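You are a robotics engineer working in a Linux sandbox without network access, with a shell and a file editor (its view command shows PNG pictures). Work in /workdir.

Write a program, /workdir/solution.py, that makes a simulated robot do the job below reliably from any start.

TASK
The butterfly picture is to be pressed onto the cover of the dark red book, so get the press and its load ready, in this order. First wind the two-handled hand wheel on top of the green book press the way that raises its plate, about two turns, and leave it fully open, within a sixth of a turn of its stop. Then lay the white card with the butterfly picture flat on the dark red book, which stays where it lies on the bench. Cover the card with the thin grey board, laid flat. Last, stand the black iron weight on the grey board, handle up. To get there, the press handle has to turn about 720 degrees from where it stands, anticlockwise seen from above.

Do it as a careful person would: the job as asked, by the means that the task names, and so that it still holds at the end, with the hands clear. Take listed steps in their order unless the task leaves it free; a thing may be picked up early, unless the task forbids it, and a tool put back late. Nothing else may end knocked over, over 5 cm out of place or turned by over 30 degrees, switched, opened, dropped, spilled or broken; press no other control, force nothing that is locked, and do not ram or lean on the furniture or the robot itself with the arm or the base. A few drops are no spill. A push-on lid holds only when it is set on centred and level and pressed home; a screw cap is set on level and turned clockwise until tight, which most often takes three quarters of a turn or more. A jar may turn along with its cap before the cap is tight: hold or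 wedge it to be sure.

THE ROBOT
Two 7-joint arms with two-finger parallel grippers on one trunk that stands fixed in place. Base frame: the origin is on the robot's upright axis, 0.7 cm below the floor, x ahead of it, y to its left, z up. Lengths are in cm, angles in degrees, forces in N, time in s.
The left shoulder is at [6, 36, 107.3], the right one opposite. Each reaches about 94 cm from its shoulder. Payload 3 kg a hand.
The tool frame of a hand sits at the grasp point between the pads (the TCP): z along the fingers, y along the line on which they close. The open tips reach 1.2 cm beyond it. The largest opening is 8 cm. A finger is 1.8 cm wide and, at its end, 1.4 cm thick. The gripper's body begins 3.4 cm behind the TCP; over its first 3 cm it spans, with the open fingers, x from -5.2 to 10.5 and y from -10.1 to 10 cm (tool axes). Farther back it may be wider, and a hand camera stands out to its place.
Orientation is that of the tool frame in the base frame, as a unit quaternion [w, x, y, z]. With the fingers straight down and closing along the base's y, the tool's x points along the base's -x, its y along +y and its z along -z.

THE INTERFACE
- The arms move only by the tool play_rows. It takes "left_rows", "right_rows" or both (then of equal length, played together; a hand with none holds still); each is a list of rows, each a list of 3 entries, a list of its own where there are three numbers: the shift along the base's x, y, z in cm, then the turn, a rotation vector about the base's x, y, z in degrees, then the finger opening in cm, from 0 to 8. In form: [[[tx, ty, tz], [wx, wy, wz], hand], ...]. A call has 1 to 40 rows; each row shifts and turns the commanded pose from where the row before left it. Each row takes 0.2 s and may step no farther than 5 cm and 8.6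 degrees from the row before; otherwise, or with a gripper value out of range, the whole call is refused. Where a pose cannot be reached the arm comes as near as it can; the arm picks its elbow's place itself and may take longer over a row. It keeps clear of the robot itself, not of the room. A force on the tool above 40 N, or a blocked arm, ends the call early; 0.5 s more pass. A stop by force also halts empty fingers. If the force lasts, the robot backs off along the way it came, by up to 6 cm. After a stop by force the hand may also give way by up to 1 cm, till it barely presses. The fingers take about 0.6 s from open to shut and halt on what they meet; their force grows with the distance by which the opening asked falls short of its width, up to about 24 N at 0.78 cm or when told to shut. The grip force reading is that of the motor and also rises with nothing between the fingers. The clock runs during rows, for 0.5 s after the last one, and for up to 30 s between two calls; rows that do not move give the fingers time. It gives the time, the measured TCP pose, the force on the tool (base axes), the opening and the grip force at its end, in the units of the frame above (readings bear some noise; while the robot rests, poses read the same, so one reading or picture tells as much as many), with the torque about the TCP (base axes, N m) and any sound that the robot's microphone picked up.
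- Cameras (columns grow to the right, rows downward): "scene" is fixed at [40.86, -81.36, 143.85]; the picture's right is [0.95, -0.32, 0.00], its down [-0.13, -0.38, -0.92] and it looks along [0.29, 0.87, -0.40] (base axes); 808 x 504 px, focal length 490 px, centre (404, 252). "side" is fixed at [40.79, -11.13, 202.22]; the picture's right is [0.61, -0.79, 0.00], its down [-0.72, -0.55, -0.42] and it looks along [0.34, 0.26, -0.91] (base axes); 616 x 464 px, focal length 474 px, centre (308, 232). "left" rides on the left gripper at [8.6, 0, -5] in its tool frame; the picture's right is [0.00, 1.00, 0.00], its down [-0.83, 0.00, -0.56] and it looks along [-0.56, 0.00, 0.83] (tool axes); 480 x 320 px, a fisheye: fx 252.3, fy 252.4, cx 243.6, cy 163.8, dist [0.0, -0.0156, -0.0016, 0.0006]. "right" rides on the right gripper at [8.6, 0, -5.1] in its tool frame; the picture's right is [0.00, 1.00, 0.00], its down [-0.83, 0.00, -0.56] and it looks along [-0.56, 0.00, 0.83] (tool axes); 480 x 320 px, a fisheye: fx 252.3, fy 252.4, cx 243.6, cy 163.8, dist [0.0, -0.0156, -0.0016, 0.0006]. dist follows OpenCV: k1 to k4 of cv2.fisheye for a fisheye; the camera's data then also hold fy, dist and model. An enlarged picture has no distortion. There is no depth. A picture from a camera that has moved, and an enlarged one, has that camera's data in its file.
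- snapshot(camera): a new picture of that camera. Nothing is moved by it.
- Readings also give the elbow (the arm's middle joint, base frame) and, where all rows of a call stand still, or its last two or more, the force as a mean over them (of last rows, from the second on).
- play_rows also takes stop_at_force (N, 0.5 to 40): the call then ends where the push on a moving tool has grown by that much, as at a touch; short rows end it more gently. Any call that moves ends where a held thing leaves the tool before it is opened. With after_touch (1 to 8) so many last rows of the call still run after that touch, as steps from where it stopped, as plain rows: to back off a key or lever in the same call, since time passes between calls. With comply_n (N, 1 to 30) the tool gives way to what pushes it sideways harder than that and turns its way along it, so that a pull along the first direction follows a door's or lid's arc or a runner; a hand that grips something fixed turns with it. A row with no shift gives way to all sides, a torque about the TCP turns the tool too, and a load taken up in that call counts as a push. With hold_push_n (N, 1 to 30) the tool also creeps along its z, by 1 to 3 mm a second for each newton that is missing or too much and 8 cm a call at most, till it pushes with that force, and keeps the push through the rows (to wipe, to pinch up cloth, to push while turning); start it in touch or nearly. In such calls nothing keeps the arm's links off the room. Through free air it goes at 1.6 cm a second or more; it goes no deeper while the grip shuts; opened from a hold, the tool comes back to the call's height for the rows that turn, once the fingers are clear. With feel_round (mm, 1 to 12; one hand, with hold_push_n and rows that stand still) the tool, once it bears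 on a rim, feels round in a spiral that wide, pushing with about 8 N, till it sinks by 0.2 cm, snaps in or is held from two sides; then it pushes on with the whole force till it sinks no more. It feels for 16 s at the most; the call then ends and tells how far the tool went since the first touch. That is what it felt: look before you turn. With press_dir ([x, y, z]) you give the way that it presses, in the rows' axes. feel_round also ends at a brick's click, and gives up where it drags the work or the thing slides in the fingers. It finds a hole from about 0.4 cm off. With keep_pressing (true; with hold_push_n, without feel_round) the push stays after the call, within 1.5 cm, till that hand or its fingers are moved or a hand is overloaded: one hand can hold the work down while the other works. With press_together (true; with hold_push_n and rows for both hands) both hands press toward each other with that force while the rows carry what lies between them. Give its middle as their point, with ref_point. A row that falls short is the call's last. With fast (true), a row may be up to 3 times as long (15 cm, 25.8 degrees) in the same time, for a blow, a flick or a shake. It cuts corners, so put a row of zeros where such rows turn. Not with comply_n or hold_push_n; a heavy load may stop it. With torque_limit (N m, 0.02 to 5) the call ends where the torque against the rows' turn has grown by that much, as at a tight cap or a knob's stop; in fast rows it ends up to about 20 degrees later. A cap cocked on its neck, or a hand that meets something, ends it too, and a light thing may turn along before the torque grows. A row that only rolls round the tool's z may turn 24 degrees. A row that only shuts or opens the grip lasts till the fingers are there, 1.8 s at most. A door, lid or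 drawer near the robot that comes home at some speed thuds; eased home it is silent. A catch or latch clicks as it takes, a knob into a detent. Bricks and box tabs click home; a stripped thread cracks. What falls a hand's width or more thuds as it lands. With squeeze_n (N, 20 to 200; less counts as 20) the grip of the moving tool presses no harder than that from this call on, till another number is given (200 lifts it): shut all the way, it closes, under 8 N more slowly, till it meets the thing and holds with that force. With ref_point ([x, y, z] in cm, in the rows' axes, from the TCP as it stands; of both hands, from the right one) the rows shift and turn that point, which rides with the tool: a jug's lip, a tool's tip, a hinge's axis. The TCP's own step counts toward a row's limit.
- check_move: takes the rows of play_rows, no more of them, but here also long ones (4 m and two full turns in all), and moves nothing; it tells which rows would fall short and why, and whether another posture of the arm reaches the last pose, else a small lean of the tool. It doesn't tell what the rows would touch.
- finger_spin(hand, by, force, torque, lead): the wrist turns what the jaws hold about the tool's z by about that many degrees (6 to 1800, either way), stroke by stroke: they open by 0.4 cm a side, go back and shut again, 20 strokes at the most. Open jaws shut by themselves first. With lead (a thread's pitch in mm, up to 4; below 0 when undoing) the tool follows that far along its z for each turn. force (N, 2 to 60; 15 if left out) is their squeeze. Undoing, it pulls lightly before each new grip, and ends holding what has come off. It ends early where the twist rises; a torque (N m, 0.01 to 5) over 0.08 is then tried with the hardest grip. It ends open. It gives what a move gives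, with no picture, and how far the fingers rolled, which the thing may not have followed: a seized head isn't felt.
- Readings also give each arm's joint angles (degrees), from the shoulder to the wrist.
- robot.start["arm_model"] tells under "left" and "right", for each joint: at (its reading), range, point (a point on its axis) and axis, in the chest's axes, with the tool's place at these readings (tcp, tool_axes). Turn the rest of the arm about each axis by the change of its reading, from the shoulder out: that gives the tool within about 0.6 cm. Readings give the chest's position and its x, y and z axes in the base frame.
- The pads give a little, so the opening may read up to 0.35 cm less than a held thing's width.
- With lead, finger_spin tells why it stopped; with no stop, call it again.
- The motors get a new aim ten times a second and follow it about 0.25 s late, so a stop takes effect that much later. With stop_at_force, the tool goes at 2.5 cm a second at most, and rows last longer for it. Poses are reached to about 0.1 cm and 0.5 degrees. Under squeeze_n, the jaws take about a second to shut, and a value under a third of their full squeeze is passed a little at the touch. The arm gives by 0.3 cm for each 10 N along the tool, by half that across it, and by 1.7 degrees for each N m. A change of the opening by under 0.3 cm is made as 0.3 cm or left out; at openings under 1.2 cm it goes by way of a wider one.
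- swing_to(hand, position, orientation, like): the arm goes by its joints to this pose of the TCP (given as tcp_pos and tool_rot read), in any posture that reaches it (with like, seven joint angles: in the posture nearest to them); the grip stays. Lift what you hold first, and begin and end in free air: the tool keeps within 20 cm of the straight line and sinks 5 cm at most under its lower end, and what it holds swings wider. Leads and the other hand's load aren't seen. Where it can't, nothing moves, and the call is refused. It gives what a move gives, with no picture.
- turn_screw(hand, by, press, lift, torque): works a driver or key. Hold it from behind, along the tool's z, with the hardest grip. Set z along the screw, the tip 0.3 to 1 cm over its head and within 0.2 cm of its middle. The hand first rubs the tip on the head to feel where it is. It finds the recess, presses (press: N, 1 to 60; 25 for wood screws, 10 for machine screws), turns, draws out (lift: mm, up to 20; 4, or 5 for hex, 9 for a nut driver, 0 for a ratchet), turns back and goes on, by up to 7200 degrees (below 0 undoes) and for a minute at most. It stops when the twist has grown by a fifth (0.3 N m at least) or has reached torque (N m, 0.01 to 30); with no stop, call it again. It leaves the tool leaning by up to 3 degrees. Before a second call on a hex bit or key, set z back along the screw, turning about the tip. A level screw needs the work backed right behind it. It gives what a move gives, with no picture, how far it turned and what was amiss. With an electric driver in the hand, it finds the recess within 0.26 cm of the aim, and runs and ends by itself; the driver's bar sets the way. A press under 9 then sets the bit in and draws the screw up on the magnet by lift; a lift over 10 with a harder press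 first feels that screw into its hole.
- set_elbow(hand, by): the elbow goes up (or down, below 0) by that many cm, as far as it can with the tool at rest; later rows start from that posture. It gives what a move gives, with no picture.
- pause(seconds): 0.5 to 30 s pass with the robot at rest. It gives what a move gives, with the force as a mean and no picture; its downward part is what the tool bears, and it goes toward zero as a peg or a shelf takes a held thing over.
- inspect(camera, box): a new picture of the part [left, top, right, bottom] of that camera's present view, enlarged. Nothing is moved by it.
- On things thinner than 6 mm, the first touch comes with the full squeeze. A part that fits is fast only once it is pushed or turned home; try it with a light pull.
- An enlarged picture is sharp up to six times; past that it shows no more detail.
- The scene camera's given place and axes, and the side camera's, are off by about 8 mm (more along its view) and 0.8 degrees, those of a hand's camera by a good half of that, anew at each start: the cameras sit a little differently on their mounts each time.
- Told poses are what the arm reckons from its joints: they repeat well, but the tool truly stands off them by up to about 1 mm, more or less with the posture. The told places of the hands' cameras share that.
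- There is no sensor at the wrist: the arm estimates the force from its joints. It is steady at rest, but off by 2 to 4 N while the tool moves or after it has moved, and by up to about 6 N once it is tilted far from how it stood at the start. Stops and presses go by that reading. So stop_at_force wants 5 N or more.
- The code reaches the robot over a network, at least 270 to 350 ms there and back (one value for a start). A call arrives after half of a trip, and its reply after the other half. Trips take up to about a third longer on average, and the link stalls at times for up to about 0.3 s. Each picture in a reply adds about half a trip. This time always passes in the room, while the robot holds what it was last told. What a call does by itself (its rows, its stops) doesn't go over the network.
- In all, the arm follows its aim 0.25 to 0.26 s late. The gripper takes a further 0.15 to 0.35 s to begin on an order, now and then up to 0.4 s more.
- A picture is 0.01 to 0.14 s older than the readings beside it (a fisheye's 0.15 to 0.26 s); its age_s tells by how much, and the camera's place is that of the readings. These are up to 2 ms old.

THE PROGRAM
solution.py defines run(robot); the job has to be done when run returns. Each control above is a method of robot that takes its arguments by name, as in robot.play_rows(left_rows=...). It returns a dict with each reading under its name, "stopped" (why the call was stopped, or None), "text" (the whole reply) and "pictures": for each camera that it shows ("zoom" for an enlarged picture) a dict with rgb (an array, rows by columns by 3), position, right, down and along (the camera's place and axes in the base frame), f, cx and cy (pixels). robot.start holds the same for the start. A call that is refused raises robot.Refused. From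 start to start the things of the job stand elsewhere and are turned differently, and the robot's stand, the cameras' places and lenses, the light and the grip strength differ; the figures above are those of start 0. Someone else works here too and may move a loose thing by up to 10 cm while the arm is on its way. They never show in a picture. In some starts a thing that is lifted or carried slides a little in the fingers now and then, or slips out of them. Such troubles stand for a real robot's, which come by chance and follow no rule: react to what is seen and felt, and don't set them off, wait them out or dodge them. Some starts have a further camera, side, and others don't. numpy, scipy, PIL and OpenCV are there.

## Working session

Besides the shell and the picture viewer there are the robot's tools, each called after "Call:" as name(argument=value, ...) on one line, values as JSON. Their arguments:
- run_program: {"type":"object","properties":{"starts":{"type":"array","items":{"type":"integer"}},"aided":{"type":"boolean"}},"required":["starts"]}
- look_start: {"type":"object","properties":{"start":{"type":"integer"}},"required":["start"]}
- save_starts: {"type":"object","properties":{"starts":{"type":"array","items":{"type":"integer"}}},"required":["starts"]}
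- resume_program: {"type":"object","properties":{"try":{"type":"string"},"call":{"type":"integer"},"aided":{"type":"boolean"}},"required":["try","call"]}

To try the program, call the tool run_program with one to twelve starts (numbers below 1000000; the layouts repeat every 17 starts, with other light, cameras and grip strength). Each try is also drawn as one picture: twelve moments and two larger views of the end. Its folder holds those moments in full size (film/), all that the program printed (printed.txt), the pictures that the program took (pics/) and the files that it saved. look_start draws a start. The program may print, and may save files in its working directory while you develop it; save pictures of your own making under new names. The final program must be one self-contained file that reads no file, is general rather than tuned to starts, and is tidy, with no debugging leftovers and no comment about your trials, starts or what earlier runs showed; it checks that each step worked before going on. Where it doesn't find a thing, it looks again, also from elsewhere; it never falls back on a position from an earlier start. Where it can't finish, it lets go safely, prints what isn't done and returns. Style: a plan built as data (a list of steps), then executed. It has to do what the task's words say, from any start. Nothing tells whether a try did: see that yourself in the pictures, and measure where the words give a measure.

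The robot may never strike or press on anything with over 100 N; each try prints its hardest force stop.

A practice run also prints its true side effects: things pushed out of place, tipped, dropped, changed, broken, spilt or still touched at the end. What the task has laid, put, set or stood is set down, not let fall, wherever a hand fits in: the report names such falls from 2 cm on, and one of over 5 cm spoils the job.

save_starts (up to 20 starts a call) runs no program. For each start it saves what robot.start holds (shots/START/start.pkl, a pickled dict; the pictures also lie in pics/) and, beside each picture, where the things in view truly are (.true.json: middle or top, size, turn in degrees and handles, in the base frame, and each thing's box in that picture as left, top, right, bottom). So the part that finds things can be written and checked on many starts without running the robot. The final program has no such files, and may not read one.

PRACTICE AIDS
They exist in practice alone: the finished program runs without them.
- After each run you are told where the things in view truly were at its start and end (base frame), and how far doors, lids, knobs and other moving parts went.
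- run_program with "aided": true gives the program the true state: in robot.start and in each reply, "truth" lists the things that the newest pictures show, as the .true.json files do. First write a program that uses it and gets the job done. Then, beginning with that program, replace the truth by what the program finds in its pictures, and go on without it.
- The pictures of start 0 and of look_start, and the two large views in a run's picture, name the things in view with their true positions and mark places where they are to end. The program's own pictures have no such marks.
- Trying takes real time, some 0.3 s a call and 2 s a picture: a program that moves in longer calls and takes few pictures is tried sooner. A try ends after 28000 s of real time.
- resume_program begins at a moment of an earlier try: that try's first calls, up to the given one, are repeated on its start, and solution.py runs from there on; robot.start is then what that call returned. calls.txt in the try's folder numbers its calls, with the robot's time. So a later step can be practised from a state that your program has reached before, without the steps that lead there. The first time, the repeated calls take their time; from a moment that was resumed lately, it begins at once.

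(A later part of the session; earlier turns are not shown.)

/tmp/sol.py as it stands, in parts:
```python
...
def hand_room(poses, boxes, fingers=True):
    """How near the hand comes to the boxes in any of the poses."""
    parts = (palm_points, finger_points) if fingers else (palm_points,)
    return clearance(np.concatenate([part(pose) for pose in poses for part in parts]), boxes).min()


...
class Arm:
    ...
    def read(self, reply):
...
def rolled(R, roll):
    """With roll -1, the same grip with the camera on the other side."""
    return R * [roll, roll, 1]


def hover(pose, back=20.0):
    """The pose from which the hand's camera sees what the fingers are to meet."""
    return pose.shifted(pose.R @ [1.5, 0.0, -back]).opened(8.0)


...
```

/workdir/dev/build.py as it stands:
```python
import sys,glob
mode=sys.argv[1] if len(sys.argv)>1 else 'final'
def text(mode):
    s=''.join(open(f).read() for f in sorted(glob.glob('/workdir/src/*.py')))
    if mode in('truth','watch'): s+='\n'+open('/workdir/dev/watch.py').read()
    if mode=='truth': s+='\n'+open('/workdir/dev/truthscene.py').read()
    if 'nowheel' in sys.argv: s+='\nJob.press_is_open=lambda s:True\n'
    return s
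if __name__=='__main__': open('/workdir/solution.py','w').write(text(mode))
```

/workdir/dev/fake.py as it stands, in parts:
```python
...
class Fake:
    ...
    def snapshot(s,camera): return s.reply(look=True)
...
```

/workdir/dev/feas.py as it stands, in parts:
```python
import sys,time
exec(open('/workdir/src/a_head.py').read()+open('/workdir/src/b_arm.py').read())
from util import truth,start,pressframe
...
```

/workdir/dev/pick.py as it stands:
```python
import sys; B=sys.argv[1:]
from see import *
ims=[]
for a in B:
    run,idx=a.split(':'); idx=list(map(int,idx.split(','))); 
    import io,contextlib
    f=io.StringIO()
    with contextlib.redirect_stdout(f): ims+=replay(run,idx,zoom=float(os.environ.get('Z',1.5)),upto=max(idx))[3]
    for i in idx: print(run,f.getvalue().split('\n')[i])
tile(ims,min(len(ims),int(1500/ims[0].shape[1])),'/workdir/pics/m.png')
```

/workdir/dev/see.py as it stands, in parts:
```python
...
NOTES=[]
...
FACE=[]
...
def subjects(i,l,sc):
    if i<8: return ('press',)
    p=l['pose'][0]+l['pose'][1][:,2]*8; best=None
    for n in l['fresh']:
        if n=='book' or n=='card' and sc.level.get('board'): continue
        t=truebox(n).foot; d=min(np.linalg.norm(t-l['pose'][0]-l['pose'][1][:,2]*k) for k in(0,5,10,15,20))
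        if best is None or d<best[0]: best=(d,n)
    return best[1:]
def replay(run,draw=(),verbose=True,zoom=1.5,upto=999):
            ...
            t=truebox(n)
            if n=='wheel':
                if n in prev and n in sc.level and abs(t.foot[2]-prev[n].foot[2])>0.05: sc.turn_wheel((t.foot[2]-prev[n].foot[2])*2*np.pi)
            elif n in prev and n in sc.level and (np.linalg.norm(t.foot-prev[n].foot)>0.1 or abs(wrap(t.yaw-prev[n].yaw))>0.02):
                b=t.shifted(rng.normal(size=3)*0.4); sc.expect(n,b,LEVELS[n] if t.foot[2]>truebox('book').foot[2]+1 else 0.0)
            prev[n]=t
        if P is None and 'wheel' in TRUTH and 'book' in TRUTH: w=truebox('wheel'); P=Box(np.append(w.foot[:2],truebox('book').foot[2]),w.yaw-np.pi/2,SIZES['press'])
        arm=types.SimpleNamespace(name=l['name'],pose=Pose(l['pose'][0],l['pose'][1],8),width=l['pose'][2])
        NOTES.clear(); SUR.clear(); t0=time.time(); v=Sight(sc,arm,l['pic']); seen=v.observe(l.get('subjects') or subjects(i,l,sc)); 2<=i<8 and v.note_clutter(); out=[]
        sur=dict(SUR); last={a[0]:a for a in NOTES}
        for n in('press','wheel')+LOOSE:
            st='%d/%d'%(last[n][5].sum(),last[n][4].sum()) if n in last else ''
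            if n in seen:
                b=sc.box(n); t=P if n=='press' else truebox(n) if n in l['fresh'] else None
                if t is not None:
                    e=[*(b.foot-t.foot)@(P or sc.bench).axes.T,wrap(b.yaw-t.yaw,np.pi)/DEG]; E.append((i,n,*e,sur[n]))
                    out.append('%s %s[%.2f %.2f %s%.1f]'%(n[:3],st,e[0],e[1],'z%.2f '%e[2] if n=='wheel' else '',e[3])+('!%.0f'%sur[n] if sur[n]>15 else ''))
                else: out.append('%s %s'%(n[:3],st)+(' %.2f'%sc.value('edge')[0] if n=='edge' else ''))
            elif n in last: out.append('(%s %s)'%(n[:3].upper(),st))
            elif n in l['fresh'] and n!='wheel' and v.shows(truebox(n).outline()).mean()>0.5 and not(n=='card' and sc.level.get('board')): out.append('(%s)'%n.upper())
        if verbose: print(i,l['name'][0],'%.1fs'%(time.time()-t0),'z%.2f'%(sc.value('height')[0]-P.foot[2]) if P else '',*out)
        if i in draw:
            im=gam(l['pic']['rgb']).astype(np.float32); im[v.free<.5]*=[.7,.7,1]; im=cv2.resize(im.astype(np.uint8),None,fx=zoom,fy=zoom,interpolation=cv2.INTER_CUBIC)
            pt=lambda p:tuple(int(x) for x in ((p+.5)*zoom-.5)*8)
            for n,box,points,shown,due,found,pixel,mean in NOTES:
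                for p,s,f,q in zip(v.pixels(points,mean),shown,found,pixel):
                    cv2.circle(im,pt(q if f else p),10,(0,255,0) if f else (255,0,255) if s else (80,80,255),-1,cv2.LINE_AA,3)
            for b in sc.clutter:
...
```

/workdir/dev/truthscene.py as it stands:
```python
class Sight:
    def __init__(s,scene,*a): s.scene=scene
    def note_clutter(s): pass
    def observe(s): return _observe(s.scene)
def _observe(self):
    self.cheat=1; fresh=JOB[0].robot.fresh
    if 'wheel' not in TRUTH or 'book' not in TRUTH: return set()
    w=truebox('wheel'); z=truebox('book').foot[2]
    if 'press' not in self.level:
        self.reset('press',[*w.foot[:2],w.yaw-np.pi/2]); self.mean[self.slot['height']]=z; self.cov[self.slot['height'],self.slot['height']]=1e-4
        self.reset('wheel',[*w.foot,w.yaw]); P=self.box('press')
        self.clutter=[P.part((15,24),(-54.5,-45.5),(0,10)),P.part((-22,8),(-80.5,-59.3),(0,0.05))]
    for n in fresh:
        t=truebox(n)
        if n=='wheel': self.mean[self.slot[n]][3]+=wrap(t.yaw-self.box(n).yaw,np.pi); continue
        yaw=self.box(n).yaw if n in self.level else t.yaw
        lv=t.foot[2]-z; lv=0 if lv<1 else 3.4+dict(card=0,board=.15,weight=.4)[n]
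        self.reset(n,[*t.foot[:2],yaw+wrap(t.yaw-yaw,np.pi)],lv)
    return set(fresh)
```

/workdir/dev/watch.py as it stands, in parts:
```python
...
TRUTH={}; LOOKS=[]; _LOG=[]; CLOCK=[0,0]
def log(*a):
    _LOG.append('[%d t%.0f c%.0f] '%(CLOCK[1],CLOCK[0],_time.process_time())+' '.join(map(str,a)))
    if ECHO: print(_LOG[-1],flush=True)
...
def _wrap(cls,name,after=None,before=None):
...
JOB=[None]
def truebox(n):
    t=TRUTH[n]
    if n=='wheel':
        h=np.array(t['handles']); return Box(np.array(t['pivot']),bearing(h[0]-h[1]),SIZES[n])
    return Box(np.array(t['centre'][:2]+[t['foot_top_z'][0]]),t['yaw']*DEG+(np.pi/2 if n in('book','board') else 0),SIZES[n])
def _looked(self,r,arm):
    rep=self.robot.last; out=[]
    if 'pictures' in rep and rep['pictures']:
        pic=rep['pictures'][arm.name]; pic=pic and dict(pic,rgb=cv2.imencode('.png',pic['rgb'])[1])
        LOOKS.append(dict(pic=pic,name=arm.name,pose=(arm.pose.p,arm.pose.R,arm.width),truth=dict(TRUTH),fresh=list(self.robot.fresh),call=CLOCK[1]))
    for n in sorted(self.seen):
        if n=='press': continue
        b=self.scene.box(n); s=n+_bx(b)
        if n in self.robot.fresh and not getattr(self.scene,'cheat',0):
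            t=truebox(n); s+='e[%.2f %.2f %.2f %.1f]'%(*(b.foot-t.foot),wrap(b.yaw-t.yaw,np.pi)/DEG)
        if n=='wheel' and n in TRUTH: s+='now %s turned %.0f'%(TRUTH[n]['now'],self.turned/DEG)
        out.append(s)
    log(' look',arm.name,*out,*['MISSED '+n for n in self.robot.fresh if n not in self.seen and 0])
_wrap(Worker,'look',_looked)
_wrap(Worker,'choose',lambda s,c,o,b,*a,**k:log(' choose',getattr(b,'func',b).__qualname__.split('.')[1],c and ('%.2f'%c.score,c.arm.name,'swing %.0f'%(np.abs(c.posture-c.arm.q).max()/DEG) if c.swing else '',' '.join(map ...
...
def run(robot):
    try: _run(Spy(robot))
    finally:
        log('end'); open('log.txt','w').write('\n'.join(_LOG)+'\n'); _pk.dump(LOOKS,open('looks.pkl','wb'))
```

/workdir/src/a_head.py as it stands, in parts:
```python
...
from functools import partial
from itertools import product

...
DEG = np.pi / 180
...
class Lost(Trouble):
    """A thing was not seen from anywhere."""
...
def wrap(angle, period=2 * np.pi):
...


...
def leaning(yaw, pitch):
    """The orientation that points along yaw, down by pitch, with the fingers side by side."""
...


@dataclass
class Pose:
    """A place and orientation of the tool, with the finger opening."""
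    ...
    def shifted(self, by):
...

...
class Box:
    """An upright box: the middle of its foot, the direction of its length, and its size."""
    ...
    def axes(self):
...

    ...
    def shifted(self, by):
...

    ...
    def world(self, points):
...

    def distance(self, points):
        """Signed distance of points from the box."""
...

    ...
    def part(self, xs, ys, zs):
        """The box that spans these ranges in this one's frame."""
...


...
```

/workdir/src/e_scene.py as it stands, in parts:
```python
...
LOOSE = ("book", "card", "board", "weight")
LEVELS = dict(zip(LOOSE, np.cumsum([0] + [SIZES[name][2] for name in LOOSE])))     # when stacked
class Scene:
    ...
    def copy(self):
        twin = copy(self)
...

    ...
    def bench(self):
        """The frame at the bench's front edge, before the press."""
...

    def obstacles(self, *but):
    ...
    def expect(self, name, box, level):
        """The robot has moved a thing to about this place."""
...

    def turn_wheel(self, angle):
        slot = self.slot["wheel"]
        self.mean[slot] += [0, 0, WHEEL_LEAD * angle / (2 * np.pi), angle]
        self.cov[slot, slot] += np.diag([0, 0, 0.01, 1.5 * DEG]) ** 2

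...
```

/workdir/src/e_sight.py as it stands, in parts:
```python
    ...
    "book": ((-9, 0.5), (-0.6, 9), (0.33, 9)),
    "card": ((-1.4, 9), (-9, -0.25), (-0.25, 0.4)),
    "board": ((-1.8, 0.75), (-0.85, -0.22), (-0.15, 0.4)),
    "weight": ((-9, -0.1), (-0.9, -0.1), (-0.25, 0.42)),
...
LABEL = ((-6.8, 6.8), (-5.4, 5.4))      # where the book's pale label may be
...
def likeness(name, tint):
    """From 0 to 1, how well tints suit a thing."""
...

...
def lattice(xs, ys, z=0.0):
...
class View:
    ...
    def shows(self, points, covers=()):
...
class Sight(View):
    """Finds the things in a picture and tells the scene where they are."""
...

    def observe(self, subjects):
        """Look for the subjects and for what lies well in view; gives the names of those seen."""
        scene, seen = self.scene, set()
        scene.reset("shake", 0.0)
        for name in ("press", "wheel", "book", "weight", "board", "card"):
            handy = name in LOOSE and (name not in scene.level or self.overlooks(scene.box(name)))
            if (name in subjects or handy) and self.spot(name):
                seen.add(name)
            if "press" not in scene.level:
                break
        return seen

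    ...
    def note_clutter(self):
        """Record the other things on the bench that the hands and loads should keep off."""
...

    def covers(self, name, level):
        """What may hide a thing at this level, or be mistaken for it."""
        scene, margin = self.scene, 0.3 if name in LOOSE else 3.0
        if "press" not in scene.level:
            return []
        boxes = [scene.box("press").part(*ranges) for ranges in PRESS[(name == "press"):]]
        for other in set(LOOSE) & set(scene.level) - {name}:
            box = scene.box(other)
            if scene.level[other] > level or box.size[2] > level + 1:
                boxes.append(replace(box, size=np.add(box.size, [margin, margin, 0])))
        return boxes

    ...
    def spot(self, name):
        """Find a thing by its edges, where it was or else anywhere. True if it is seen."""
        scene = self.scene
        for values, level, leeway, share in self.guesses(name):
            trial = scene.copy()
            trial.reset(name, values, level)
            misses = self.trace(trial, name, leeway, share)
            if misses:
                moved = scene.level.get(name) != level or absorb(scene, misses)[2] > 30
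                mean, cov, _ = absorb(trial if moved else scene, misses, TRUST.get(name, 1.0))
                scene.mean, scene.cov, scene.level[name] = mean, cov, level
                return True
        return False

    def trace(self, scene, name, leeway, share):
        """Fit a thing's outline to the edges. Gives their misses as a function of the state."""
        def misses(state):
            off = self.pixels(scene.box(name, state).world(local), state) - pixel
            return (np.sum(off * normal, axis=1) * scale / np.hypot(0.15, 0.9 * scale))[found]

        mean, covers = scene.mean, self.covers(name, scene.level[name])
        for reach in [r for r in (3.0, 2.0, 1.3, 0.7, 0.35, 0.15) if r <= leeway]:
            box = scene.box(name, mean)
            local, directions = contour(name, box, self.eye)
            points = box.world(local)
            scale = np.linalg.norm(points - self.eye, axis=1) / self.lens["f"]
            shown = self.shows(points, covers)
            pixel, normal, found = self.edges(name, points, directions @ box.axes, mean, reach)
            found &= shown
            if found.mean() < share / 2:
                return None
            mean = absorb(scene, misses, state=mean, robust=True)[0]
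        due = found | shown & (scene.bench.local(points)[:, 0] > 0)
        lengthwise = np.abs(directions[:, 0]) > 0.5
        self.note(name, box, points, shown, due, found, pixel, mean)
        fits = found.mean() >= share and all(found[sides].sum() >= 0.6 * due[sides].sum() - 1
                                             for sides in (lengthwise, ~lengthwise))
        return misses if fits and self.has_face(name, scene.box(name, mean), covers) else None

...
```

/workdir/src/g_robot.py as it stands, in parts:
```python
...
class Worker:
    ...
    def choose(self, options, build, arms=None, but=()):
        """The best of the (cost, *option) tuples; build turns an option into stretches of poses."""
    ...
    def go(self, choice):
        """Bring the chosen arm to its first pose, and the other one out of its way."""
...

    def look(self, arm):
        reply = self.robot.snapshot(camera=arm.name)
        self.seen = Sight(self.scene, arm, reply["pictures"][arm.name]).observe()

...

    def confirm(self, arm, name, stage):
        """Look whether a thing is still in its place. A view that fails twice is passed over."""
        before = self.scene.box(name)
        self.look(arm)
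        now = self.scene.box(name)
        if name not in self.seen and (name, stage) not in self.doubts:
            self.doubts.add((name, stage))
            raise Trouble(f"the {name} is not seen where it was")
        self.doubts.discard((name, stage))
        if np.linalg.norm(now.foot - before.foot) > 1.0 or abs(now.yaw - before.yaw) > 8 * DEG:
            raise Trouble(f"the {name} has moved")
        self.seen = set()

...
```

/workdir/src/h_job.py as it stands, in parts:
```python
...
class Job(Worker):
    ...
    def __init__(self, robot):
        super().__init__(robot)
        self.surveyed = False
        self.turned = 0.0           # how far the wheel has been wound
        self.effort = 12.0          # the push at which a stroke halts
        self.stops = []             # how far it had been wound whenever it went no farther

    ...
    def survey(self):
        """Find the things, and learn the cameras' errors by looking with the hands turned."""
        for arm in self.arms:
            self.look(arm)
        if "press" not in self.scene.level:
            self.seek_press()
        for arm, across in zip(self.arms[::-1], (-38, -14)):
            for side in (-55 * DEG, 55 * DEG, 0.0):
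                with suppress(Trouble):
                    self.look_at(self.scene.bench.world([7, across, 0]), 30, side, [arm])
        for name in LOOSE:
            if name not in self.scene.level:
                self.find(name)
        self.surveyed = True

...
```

```bash
cd /workdir; sed -i 's/+= \[0, 0, WHEEL_LEAD/+= [WHEEL_LEAD/; s/np.diag(\[0, 0, 0.01,/np.diag([0.01,/' src/e_scene.py; sed -i 's/\[\*w.foot,w.yaw\]/[w.foot[2]-z,w.yaw]/; s/\]\]\[3\]+=/]][1]+=/; s/def observe(s)/def observe(s,*a)/' dev/truthscene.py; cd dev; export OMP_NUM_THREADS=1; python seeall.py
```

```text
012_start0 z z-0.12 z0.07 clutter 10(18 -88) 0(-7 -70) 10(19 -47)
   miss 5:WEIGHT 7:WEIGHT 8:WEIGHT 9:WEIGHT 10:WEIGHT 11:WEIGHT 12:BOARD 12:WEIGHT 13:BOARD 13:WEIGHT 14:BOARD 14:WEIGHT 24:CARD 24:WEIGHT 25:WEIGHT 26:WEIGHT
   pre 0.16/0.16@7 y0.3 | whe 0.05/0.06@11 y0.3 | boo 0.10/0.14@16 y0.1 | car 0.09/0.13@21 y0.5 | boa 0.03/0.10@24 y0.5 | wei 0.08/0.09@28 y0.3
015_start1 z z-0.49 z0.05 clutter 10(18 -89) 10(19 -48) 0(-7 -70)
   miss 5:BOARD 5:WEIGHT 8:BOARD 10:BOARD 11:BOARD 11:WEIGHT 12:WEIGHT 13:WEIGHT 19:CARD 20:CARD 20:WEIGHT 21:WEIGHT
   pre 0.28/0.28@7 y0.7 | boo 0.10/0.17@7 y0.3 | car 0.04/0.10@16 y0.7 | boa 0.10/0.15@7 y0.5 | wei 0.11/0.16@14 y0.6
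015_start2 z z-0.22 z0.12 clutter 10(18 -89) 0(-7 -70) 10(19 -48)
   miss 1:CAR 24/48 5:WEIGHT 7:WEIGHT 8:BOARD 8:WEIGHT 10:BOARD 11:BOARD 11:WEIGHT 12:BOARD 12:WEIGHT 13:WEIGHT 16:WEIGHT 19:WEIGHT 20:WEIGHT 21:CARD 21:WEIGHT
   pre 0.67/0.67@7 y0.6 | boo 0.10/0.11@13 y0.7 | car 0.11/0.18@7 y0.9 | boa 0.06/0.12@16 y0.5 | wei 0.19/0.22@14 y0.8
015_start7 z z-0.11 z0.03 clutter 10(18 -49) 0(-8 -70) 10(18 -91)
   miss 0:CAR 24/48 1:CAR 24/48 1:WEIGHT 5:BOARD 5:WEIGHT 8:BOARD 10:WEIGHT 11:BOARD 13:WEIGHT 14:WEIGHT 15:WEIGHT 16:WEIGHT 22:CARD 34:WEI 19/48
   pre 0.42/0.42@7 y0.1 | boo 0.11/0.21@7 y0.1 | car 0.11/0.18@16 y0.5 | boa 0.11/0.51@7 y0.8 | wei 0.11/0.14@20 y0.9
015_start8 z z-0.13 z0.05 clutter 0(-7 -70) 10(17 -50) 10(18 -90)
   miss 1:CAR 17/30 5:WEIGHT 7:WEIGHT 8:BOARD 8:WEIGHT 11:BOARD 11:WEIGHT 14:WEIGHT 15:WEIGHT 16:WEIGHT 18:WEIGHT 23:CARD 23:WEIGHT 25:CARD 25:WEIGHT 26:CARD 26:WEIGHT
   pre 0.34/0.34@7 y0.1 | boo 0.07/0.13@7 y0.6 | car 0.13/0.20@10 y0.6 | boa 0.11/0.18@25 y0.3 | wei 0.15/0.32@17 y0.5
015_start9 z z-0.29 z-0.05 clutter 10(17 -90) 10(18 -49) 0(-8 -70)
   miss 5:WEIGHT 8:BOARD 10:BOARD 11:BOARD 11:WEIGHT 12:BOARD 12:WEIGHT 13:WEIGHT 14:WEIGHT 16:WEIGHT 17:WEIGHT 18:BOA 22/34 19:WEIGHT 20:WEIGHT 21:CARD 21:WEIGHT 23:WEIGHT 25:WEIGHT
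   pre 0.15/0.15@7 y0.1 | boo 0.07/0.08@25 y0.6 | car 0.15/0.22@9 y0.8 | boa 0.13/0.28@22 y0.4 | wei 0.18/0.19@26 y0.3
015_start13 z z-0.08 z0.03 clutter 10(17 -89) 10(19 -49) 0(-7 -70)
   miss 5:WEIGHT 8:BOARD 10:BOARD 11:BOARD 11:WEIGHT 12:BOARD 12:WEIGHT 13:WEIGHT 14:WEIGHT 16:WEIGHT 17:WEIGHT 19:WEIGHT 20:WEIGHT 21:CARD 21:WEIGHT 23:WEIGHT 25:WEIGHT
   pre 1.30/1.30@7 y0.1 | boo 0.07/0.09@28 y0.5 | car 0.06/0.14@16 y0.4 | boa 0.08/0.18@7 y0.4 | wei 0.07/0.10@28 y0.6
book 1 129 [[0.09, 0.16, 0.27, 0.59, 0.78], [0.69, 0.86, 0.92, 1.0, 1.0]]
card 1 139 [[0.19, 0.26, 0.49, 0.82, 1.02], [0.6, 0.75, 0.98, 1.0, 1.0]]
card 0 2 [[0.01, 0.01, 0.02, 0.02, 0.02], [1.0, 1.0, 1.0, 1.0, 1.0]]
board 1 144 [[0.01, 0.01, 0.03, 0.2, 0.23], [0.63, 0.98, 1.0, 1.0, 1.0]]
weight 1 84 [[0.2, 0.23, 0.32, 0.49, 0.56], [0.79, 0.91, 0.96, 1.0, 1.0]]
```

```bash
cd /workdir/dev; export OMP_NUM_THREADS=1; sed -i "s/elif n in l\['fresh'\] and n!='wheel' and/elif n in l['fresh'] and n!='wheel' and v.overlooks(truebox(n)) and/" see.py; cat >> pick.py <<'E'
for a in NOTES: print(a[0],''.join('x' if f else '-' if d else '.' for f,d in zip(a[5],a[4])))
print(FACE[-4:])
E
python pick.py 015_start9:18 015_start7:34
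```

```text
015_start9 18 r 0.3s z-0.13 (BOA 22/34)
015_start7 34 l 0.4s z0.03 boo 30/30[-0.07 -0.02 0.0] boa 48/48[0.02 -0.05 0.1] (WEI 19/48)
book xxxxxxxxxxxxxxxxxxxxxxxxxxx......xxx
weight -----------xxxxxxxxxxxxxxxxxxxx--xxxxxxxxxxxxxxx
weight -----------xxxxxxxxxxxxxxxxxxxx--xxxxxxxxxxxxxxx
weight xxxxxxxxxxxx-----xxxxxxx------------xxxxxxxxx---
weight x----------xxxxxxxxxxxxxxxxxxxx---xxxxxxxxxxxxxx
weight ----------xxxxxxxxxxxxxx---------x--xxxx--------
board xxxxxxxxxxxxxxxxxxxxxxxxxxxxxxxxxxxxxxxxxxxxxxxx
[('board', np.True_, np.float64(0.03201289176940919), np.float32(1.0)), ('weight', np.True_, np.float64(0.31849913597106927), np.float32(0.9033832)), ('book', np.True_, np.float64(0.19540476799011228), np.float32(0.9502979)), ('board', np.True_, np.float64(0.03506832122802733), np.float32(1.0))]
```

View /workdir/pics/m.png

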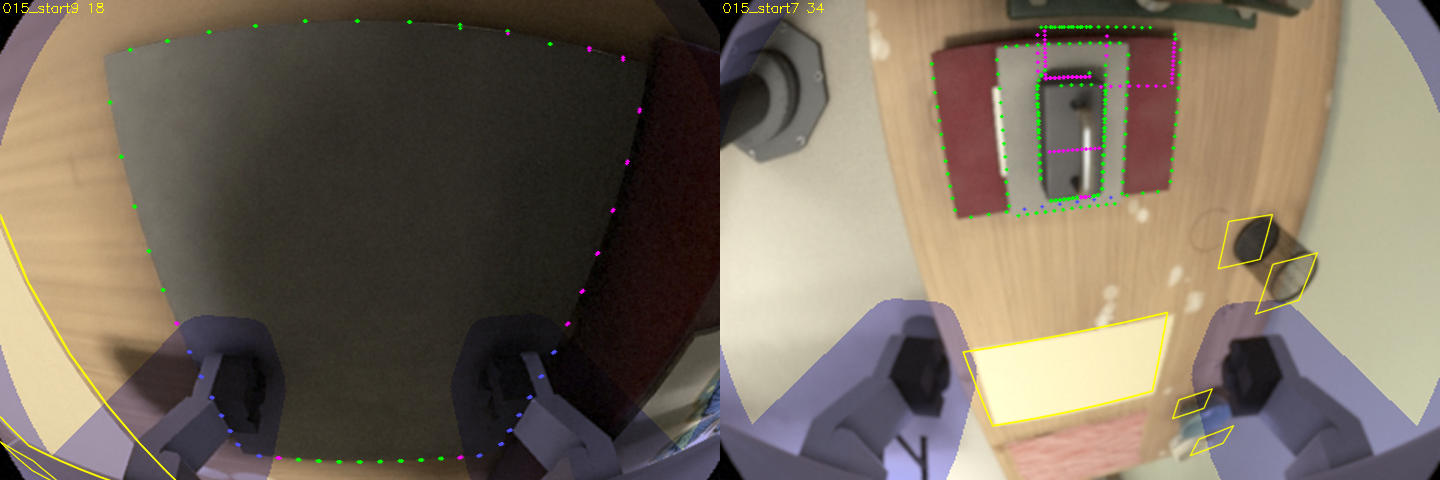

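```bash
cd /workdir && python - <<'E'
s=open('src/e_sight.py').read()
s=s.replace('"board": ((-1.8, 0.75)','"board": ((-3.0, 0.75)').replace('"card": ((-1.4, 9)','"card": ((-2.0, 9)')
s=s.replace('''        due = found | shown & (scene.bench.local(points)[:, 0] > 0)
''','''        # Over the floor, in deep shade and at a shaded foot, an edge need not show.
        due = found | (shown & (scene.bench.local(points)[:, 0] > 0) & (self.tint(points)[:, 0] > -1.5)
                       & ((local[:, 2] > 0) | (name != "weight")))
''')
s=s.replace('''            if (name in subjects or handy) and self.spot(name):
                seen.add(name)
''','''            if name == "card" and scene.level.get("card") and scene.level.get("board"):
                if handy and "board" in seen:
                    self.check_cover()
            elif (name in subjects or handy) and self.spot(name):
                seen.add(name)
''')
s=s.replace('''    def covers(self, name, level):''','''    def check_cover(self):
        """Where the card shows beside the board and should not, it has been dragged there."""
        scene = self.scene
        book, card, board = map(scene.box, LOOSE[:3])
        points = board.world(lattice(np.arange(-13, 13, 0.2), np.arange(-11, 11, 0.2)))
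        covers = self.covers("card", LEVELS["card"]) + [book.part(*LABEL, (0, LEVELS["weight"]))]
        tint = self.tint(points)
        grey = np.percentile(tint[board.distance(points) < 0.01][:, 0], 90)
        white = ((likeness("card", tint) > 0.5) & (tint[..., 0] > grey + 0.15)
                 & (book.distance(points) < 0.2) & self.shows(points, covers))
        local, half = card.local(points[white])[:, :2], np.array(card.size[:2]) / 2
        beyond = local - np.clip(local, -half, half)
        if np.sum(np.abs(beyond).max(1) > 0.3) > 25:
            shift = np.percentile(beyond, [3, 97], axis=0).sum(0)
            scene.expect("card", card.shifted(shift @ card.axes[:2]), LEVELS["card"])

    def covers(self, name, level):''')
s=s.replace("shift = np.percentile(beyond, [3, 97], axis=0).sum(0)","low, high = np.percentile(beyond, [3, 97], axis=0)\n            shift = np.minimum(low, 0) + np.maximum(high, 0)")
s=s.replace('''                scene.mean, scene.cov, scene.level[name] = mean, cov, level
''','''                before = scene.box(name) if name in scene.level else None
                scene.mean, scene.cov, scene.level[name] = mean, cov, level
                if name == "book" and moved and before:
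                    scene.carry_along(before)
''')
open('src/e_sight.py','w').write(s)
s=open('src/e_scene.py').read()
s=s.replace('''    def turn_wheel(''','''    def carry_along(self, before):
        """The book has been moved from this place, with all that lies on it."""
        book = self.box("book")
        for name in filter(self.level.get, LOOSE):
            box = self.box(name)
            foot, yaw = book.world(before.local(box.foot)), box.yaw + book.yaw - before.yaw
            self.expect(name, Box(foot, yaw, box.size), self.level[name])

    def turn_wheel(''')
open('src/e_scene.py','w').write(s)

s=open('src/g_robot.py').read()
a=s.index("    def look(self, arm)"); b=s.index("    def confirm(")
s=s[:a]+'''    def look(self, arm, name):
        sight = Sight(self.scene, arm, self.robot.snapshot(camera=arm.name)["pictures"][arm.name])
        self.seen = sight.observe(name)
        return sight

    def look_at(self, name, point, back, side, arms=None):
        """Look for a thing at a point, from this far back, with the hand turned by about side."""
        def build(yaw, pitch, roll):
            pose = hover(Pose(point, rolled(leaning(yaw, pitch), roll), 8.0), back)
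            return hand_room([pose], boxes) > 5 and [[pose]]

        boxes, yaw = self.scene.obstacles(), self.scene.bench.yaw + side
        tilts = LEVEL_LOOKS if name == "wheel" else STEEP_LOOKS
        options = [(0.008 * abs(pitch - tilts[0][0]) + 0.005 * abs(turn) + 0.1 * (roll < 0),
                    yaw + turn * DEG, pitch * DEG, roll)
                   for turn in (0, -25, 25, -50, 50) for pitch, roll in tilts]
        return self.look(self.go(self.choose(options, build, arms)), name)

    def find(self, name):
        """Make sure where a thing is; where it is not seen, look again from elsewhere."""
        def search(points, back):
            for point, side in zip(points, cycle([0, 40 * DEG, -40 * DEG])):
                if name not in self.seen:
                    with suppress(Trouble):
                        self.look_at(name, point, back, side)

        if name in self.scene.level or name == "wheel":
            search([self.scene.box(name).top] * 3, 25)
        if name not in self.seen and name in LOOSE:
            self.scene.level.pop(name, None)
            search([self.scene.bench.world([12, y, 0]) for y in (-35, -10, -60, -10, -60, -35)], 36)
        if name not in self.seen:
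            raise Lost(f"the {name} is not to be seen")
        return self.scene.box(name)

'''+s[b:]
s=s.replace('''        self.look(arm)
        now =''','''        self.look(arm, name)
        now =''')
s=s.replace('''@dataclass
class Choice''','''STEEP_LOOKS = ((90, 1), (75, 1), (75, -1), (60, -1), (45, -1))     # the hand's pitch and roll
LEVEL_LOOKS = ((45, 1), (32, 1), (58, 1), (20, 1))


@dataclass
class Choice''')
open('src/g_robot.py','w').write(s)
s=open('src/e_sight.py').read()
s=s.replace('def observe(self, subjects)','def observe(self, subject)').replace('name in subjects','name == subject').replace("Look for the subjects","Look for the subject")
open('src/e_sight.py','w').write(s)
s=open('src/a_head.py').read().replace("from itertools import product","from itertools import cycle, product"); open('src/a_head.py','w').write(s)
s=open('src/h_job.py').read()
s=s.replace('''            self.look(arm)
        if "press" not''','''            self.look(arm, "press")
        if "press" not''').replace('''                    self.look_at(self.scene.bench.world([7, across, 0]), 30, side, [arm])
        for name in LOOSE:''','''                    point = self.scene.bench.world([7, across, 0])
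                    self.look_at("press", point, 30, side, [arm]).note_clutter()
        for name in (*LOOSE, "wheel"):''').replace('''            self.look(arm)
            if "press" in''','''            self.look(arm, "press")
            if "press" in''').replace("self.look(arm)\n","self.look(arm, name)\n")
s=s.replace('''        self.surveyed = False
''','''        self.surveyed = False
        self.landing = None         # where the way last built puts its load
''')
open('src/h_job.py','w').write(s)
s=open('dev/see.py').read().replace("return ('press',)","return 'press'").replace("return best[1:]","return best[1]").replace("l.get('subjects')","l.get('subject')"); open('dev/see.py','w').write(s)
s=open('dev/watch.py').read()
s=s.replace("def _looked(self,r,arm):","_ST=[None]\ndef _looked(self,r,arm,subject):").replace("call=CLOCK[1]))","call=CLOCK[1],subject=subject,state=_ST[0]))")
s=s.replace("_wrap(Worker,'look',_looked)","_wrap(Worker,'look',_looked,before=lambda s,*a:_ST.__setitem__(0,(s.scene.mean.copy(),s.scene.cov.copy(),dict(s.scene.level))))")
s=s.replace("log(' look',arm.name,*out,*['MISSED '+n for n in self.robot.fresh if n not in self.seen and 0])","log(' look',arm.name,*out)\n    if subject not in self.seen and subject!='press': log('  MISSED',subject,len(LOOKS)-1)")
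s=s.replace("""        log('end');""","""        if all(n in TRUTH for n in LOOSE) and JOB[0]: log('TRUE',*[n+str(truebox(b).local(truebox(n).foot))+'%.0f/%s'%(wrap(truebox(n).yaw-truebox(b).yaw,np.pi)/DEG,TRUTH[n].get('tilt')) for b,n in zip(LOOSE,LOOSE[1:])],'wheel',TRUTH['wheel']['now'])
        log('end');""")
open('dev/watch.py','w').write(s)
E
cat dev/fake.py | head -75; python dev/build.py watch
```

```text
"""kinematic stand-in for the robot: python fake.py [jitter] starts..."""
import sys,os,time
from build import text
exec(text('truth'))
from util import truth,start,pressframe
class Fake:
    class Refused(Exception): pass
    def __init__(s,i,seed):
        S=start(i); s.T=truth(i); s.t=0; TRUTH.clear(); TRUTH.update(s.T)
        s.b={n:truebox(n) for n in s.T}; s.z=s.b['book'].foot[2]; s.now=720*DEG; s.held=None
        s.P=Box(np.append(s.b['wheel'].foot[:2],s.z),s.b['wheel'].yaw-np.pi/2,(25,41,3)); s.rng=np.random.default_rng(seed)
        for n in (('card','board','weight') if seed else ()):
            for _ in range(100):
                c=replace(s.b[n].shifted(heading(s.rng.uniform(0,6.3))*s.rng.uniform(3,10)),yaw=s.b[n].yaw+s.rng.normal()*0.3)
                if apart(c,[s.P,s.P.part((15,24),(-54.5,-45.5),(0,10)),s.P.part((-22,8),(-80.5,-59.3),(0,0.05))]+[s.b[m] for m in LOOSE if m!=n])>0.5 and s.P.local(c.outline())[:,0].min()>-25.5 and s.P.local(c.foot)[0]<14: s.b[n]=c; break
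        s.ch={n:Chain(S['arm_model'][n],np.array(S['chest position']),S['chest axes']) for n in('left','right')}
        s.q={n:np.radians(S[n+'_joint angles']) for n in s.ch}; s.w={n:8. for n in s.ch}
        s.start=dict(S); s.start.update(s.reply()); s.worst=99
    def pose(s,n): p,R,_,_=s.ch[n].forward(s.q[n][None]); return Pose(p[0],R[0],s.w[n])
    def reply(s,stopped=None,look=False):
        r=dict(t=s.t,stopped=stopped,text='',pictures={'left':None,'right':None})
        for n in s.ch:
            P=s.pose(n); x,y,z,w=Rotation.from_matrix(P.R).as_quat()
            r.update({n+'_tcp_pos':P.p,n+'_tool_rot':[w,x,y,z],n+'_joint angles':np.degrees(s.q[n]),n+'_width':s.w[n],n+'_gripper_force':25,n+'_wrist_force':[0,0,0]})
        inv={v:k for k,v in _NAMES.items()}; w=s.b['wheel']
        if look: r['truth']=[dict(name=inv['wheel'],pivot=list(w.foot),handles=[w.world([13.5,0,0]),w.world([-13.5,0,0])],now=round(s.now/DEG))]+[dict(name=inv[n],centre=list(b.foot),foot_top_z=[b.foot[2]],yaw=b.yaw/DEG-(90 if n in('book','board') else 0)) for n,b in s.b.items() if n!='wheel']
        return r
    def snapshot(s,camera): return s.reply(look=True)
    def pause(s,seconds): return s.reply()
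    def swing_to(s,hand,position,orientation,like): s.q[hand]=np.radians(like); s.t+=3; return s.reply()
    def under(s,p,but=None):
        c=[(b.top[2],n) for n,b in s.b.items() if n in('book','card','board') and n!=but and np.all(np.abs(b.local(p)[:2])<np.array(b.size[:2])/2)]
        return max(c) if c else (s.z if s.P.local(p)[0]>-25 else 0,None)
    def play_rows(s,left_rows=None,right_rows=None,**k):
        n='left' if left_rows else 'right'; P=s.pose(n)
        for d,w,g in left_rows or right_rows:
            assert np.linalg.norm(d)<=5 and np.linalg.norm(w)<=8.6
            Q=Pose(P.p+d,turning(np.radians(w))@P.R,g); s.t+=max(0.2,np.linalg.norm(d)/2.5*('stop_at_force' in k))
            q,miss,_=s.ch[n].solve(Q,s.q[n][None],8); s.q[n]=q[0]; dy=np.radians(w[2])
            if miss[0]>0.3: log('  MISS %.1f'%miss[0])
            if 'hold_push_n' in k:
                m=s.under(P.p)[1]
                if m: b=s.b[m]; s.b[m]=replace(b,foot=b.foot+0.93*np.array([d[0],d[1],0])+(turning(UP*dy)-np.eye(3))@((b.foot-finger_points(P)[[0,4,8,12]].mean(0)*0-P.p)*[1,1,0])*(P.R[2,2]<-0.99),yaw=b.yaw+0.9*dy)
            if s.held and g>s.w[n]+0.1:
                if s.held!='wheel': b=s.b[s.held]; b.foot[2]=s.under(b.foot,s.held)[0]
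                s.held=None
            if s.held=='wheel':
                b=s.b['wheel']; a=wrap(bearing(Q.p-b.foot)-bearing(P.p-b.foot))
                if a>s.now: s.q[n]=s.ch[n].solve(P,s.q[n][None],8)[0][0]; return s.reply('touch, as was asked')
                s.now-=a; b.yaw+=a; b.foot[2]+=a/2/np.pi
            elif s.held:
                b=s.b[s.held]; s.b[s.held]=b=replace(b,foot=Q.p+turning(UP*dy)@(b.foot-P.p),yaw=b.yaw+dy)
                if 'stop_at_force' in k and b.foot[2]<s.under(b.foot,s.held)[0]: return s.reply('touch, as was asked')
            elif g==0 and s.w[n]>0:
                s.w[n]=0
                if Q.p[2]>s.z+25: s.held,s.w[n]='wheel',2.4
                elif np.linalg.norm(Q.p-s.b['weight'].foot-7*UP)<1: s.held,s.w[n]='weight',1.
                else: s.held=min(('card','board'),key=lambda m:np.linalg.norm(s.b[m].foot-Q.p)+99*(s.b[m].foot[2]>s.z+1)); s.w[n]=.15
            else:
                s.w[n]=g; f=finger_points(Q); lo=f[f[:,2].argmin()]
                if 'stop_at_force' in k and abs(Q.R[2,1])<0.3 and lo[2]<s.under(lo)[0]: return s.reply('touch, as was asked')
            P=Q
        s.t+=0.8; return s.reply()
if __name__=='__main__':
    os.makedirs('/tmp/f',exist_ok=True); os.chdir('/tmp/f'); seed=int(sys.argv[1]); ECHO=len(sys.argv)==3
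    import io,contextlib
    for i in map(int,sys.argv[2:]):
        _LOG.clear(); CLOCK[1]=0; t=time.time(); f=Fake(i,seed and seed*100+i); o=io.StringIO()
        with contextlib.redirect_stdout(sys.stdout if ECHO else o): run(f)
        os.rename('log.txt','log_%d_%d.txt'%(seed,i))
        print(i,'cpu %.0f t %.0f calls %d'%(time.time()-t,f.t,CLOCK[1]),'slides',sum('] slide' in l for l in _LOG),'swings',sum('swing' in l for l in _LOG),'miss',sum('MISS' in l for l in _LOG),'min score',min(float(l.split("('")[1].split("'")[0]) for l in _LOG if "('" in l),sorted({l for l in o.getvalue().split('\n') if l and not l.startswith('Done')}),flush=True)
```

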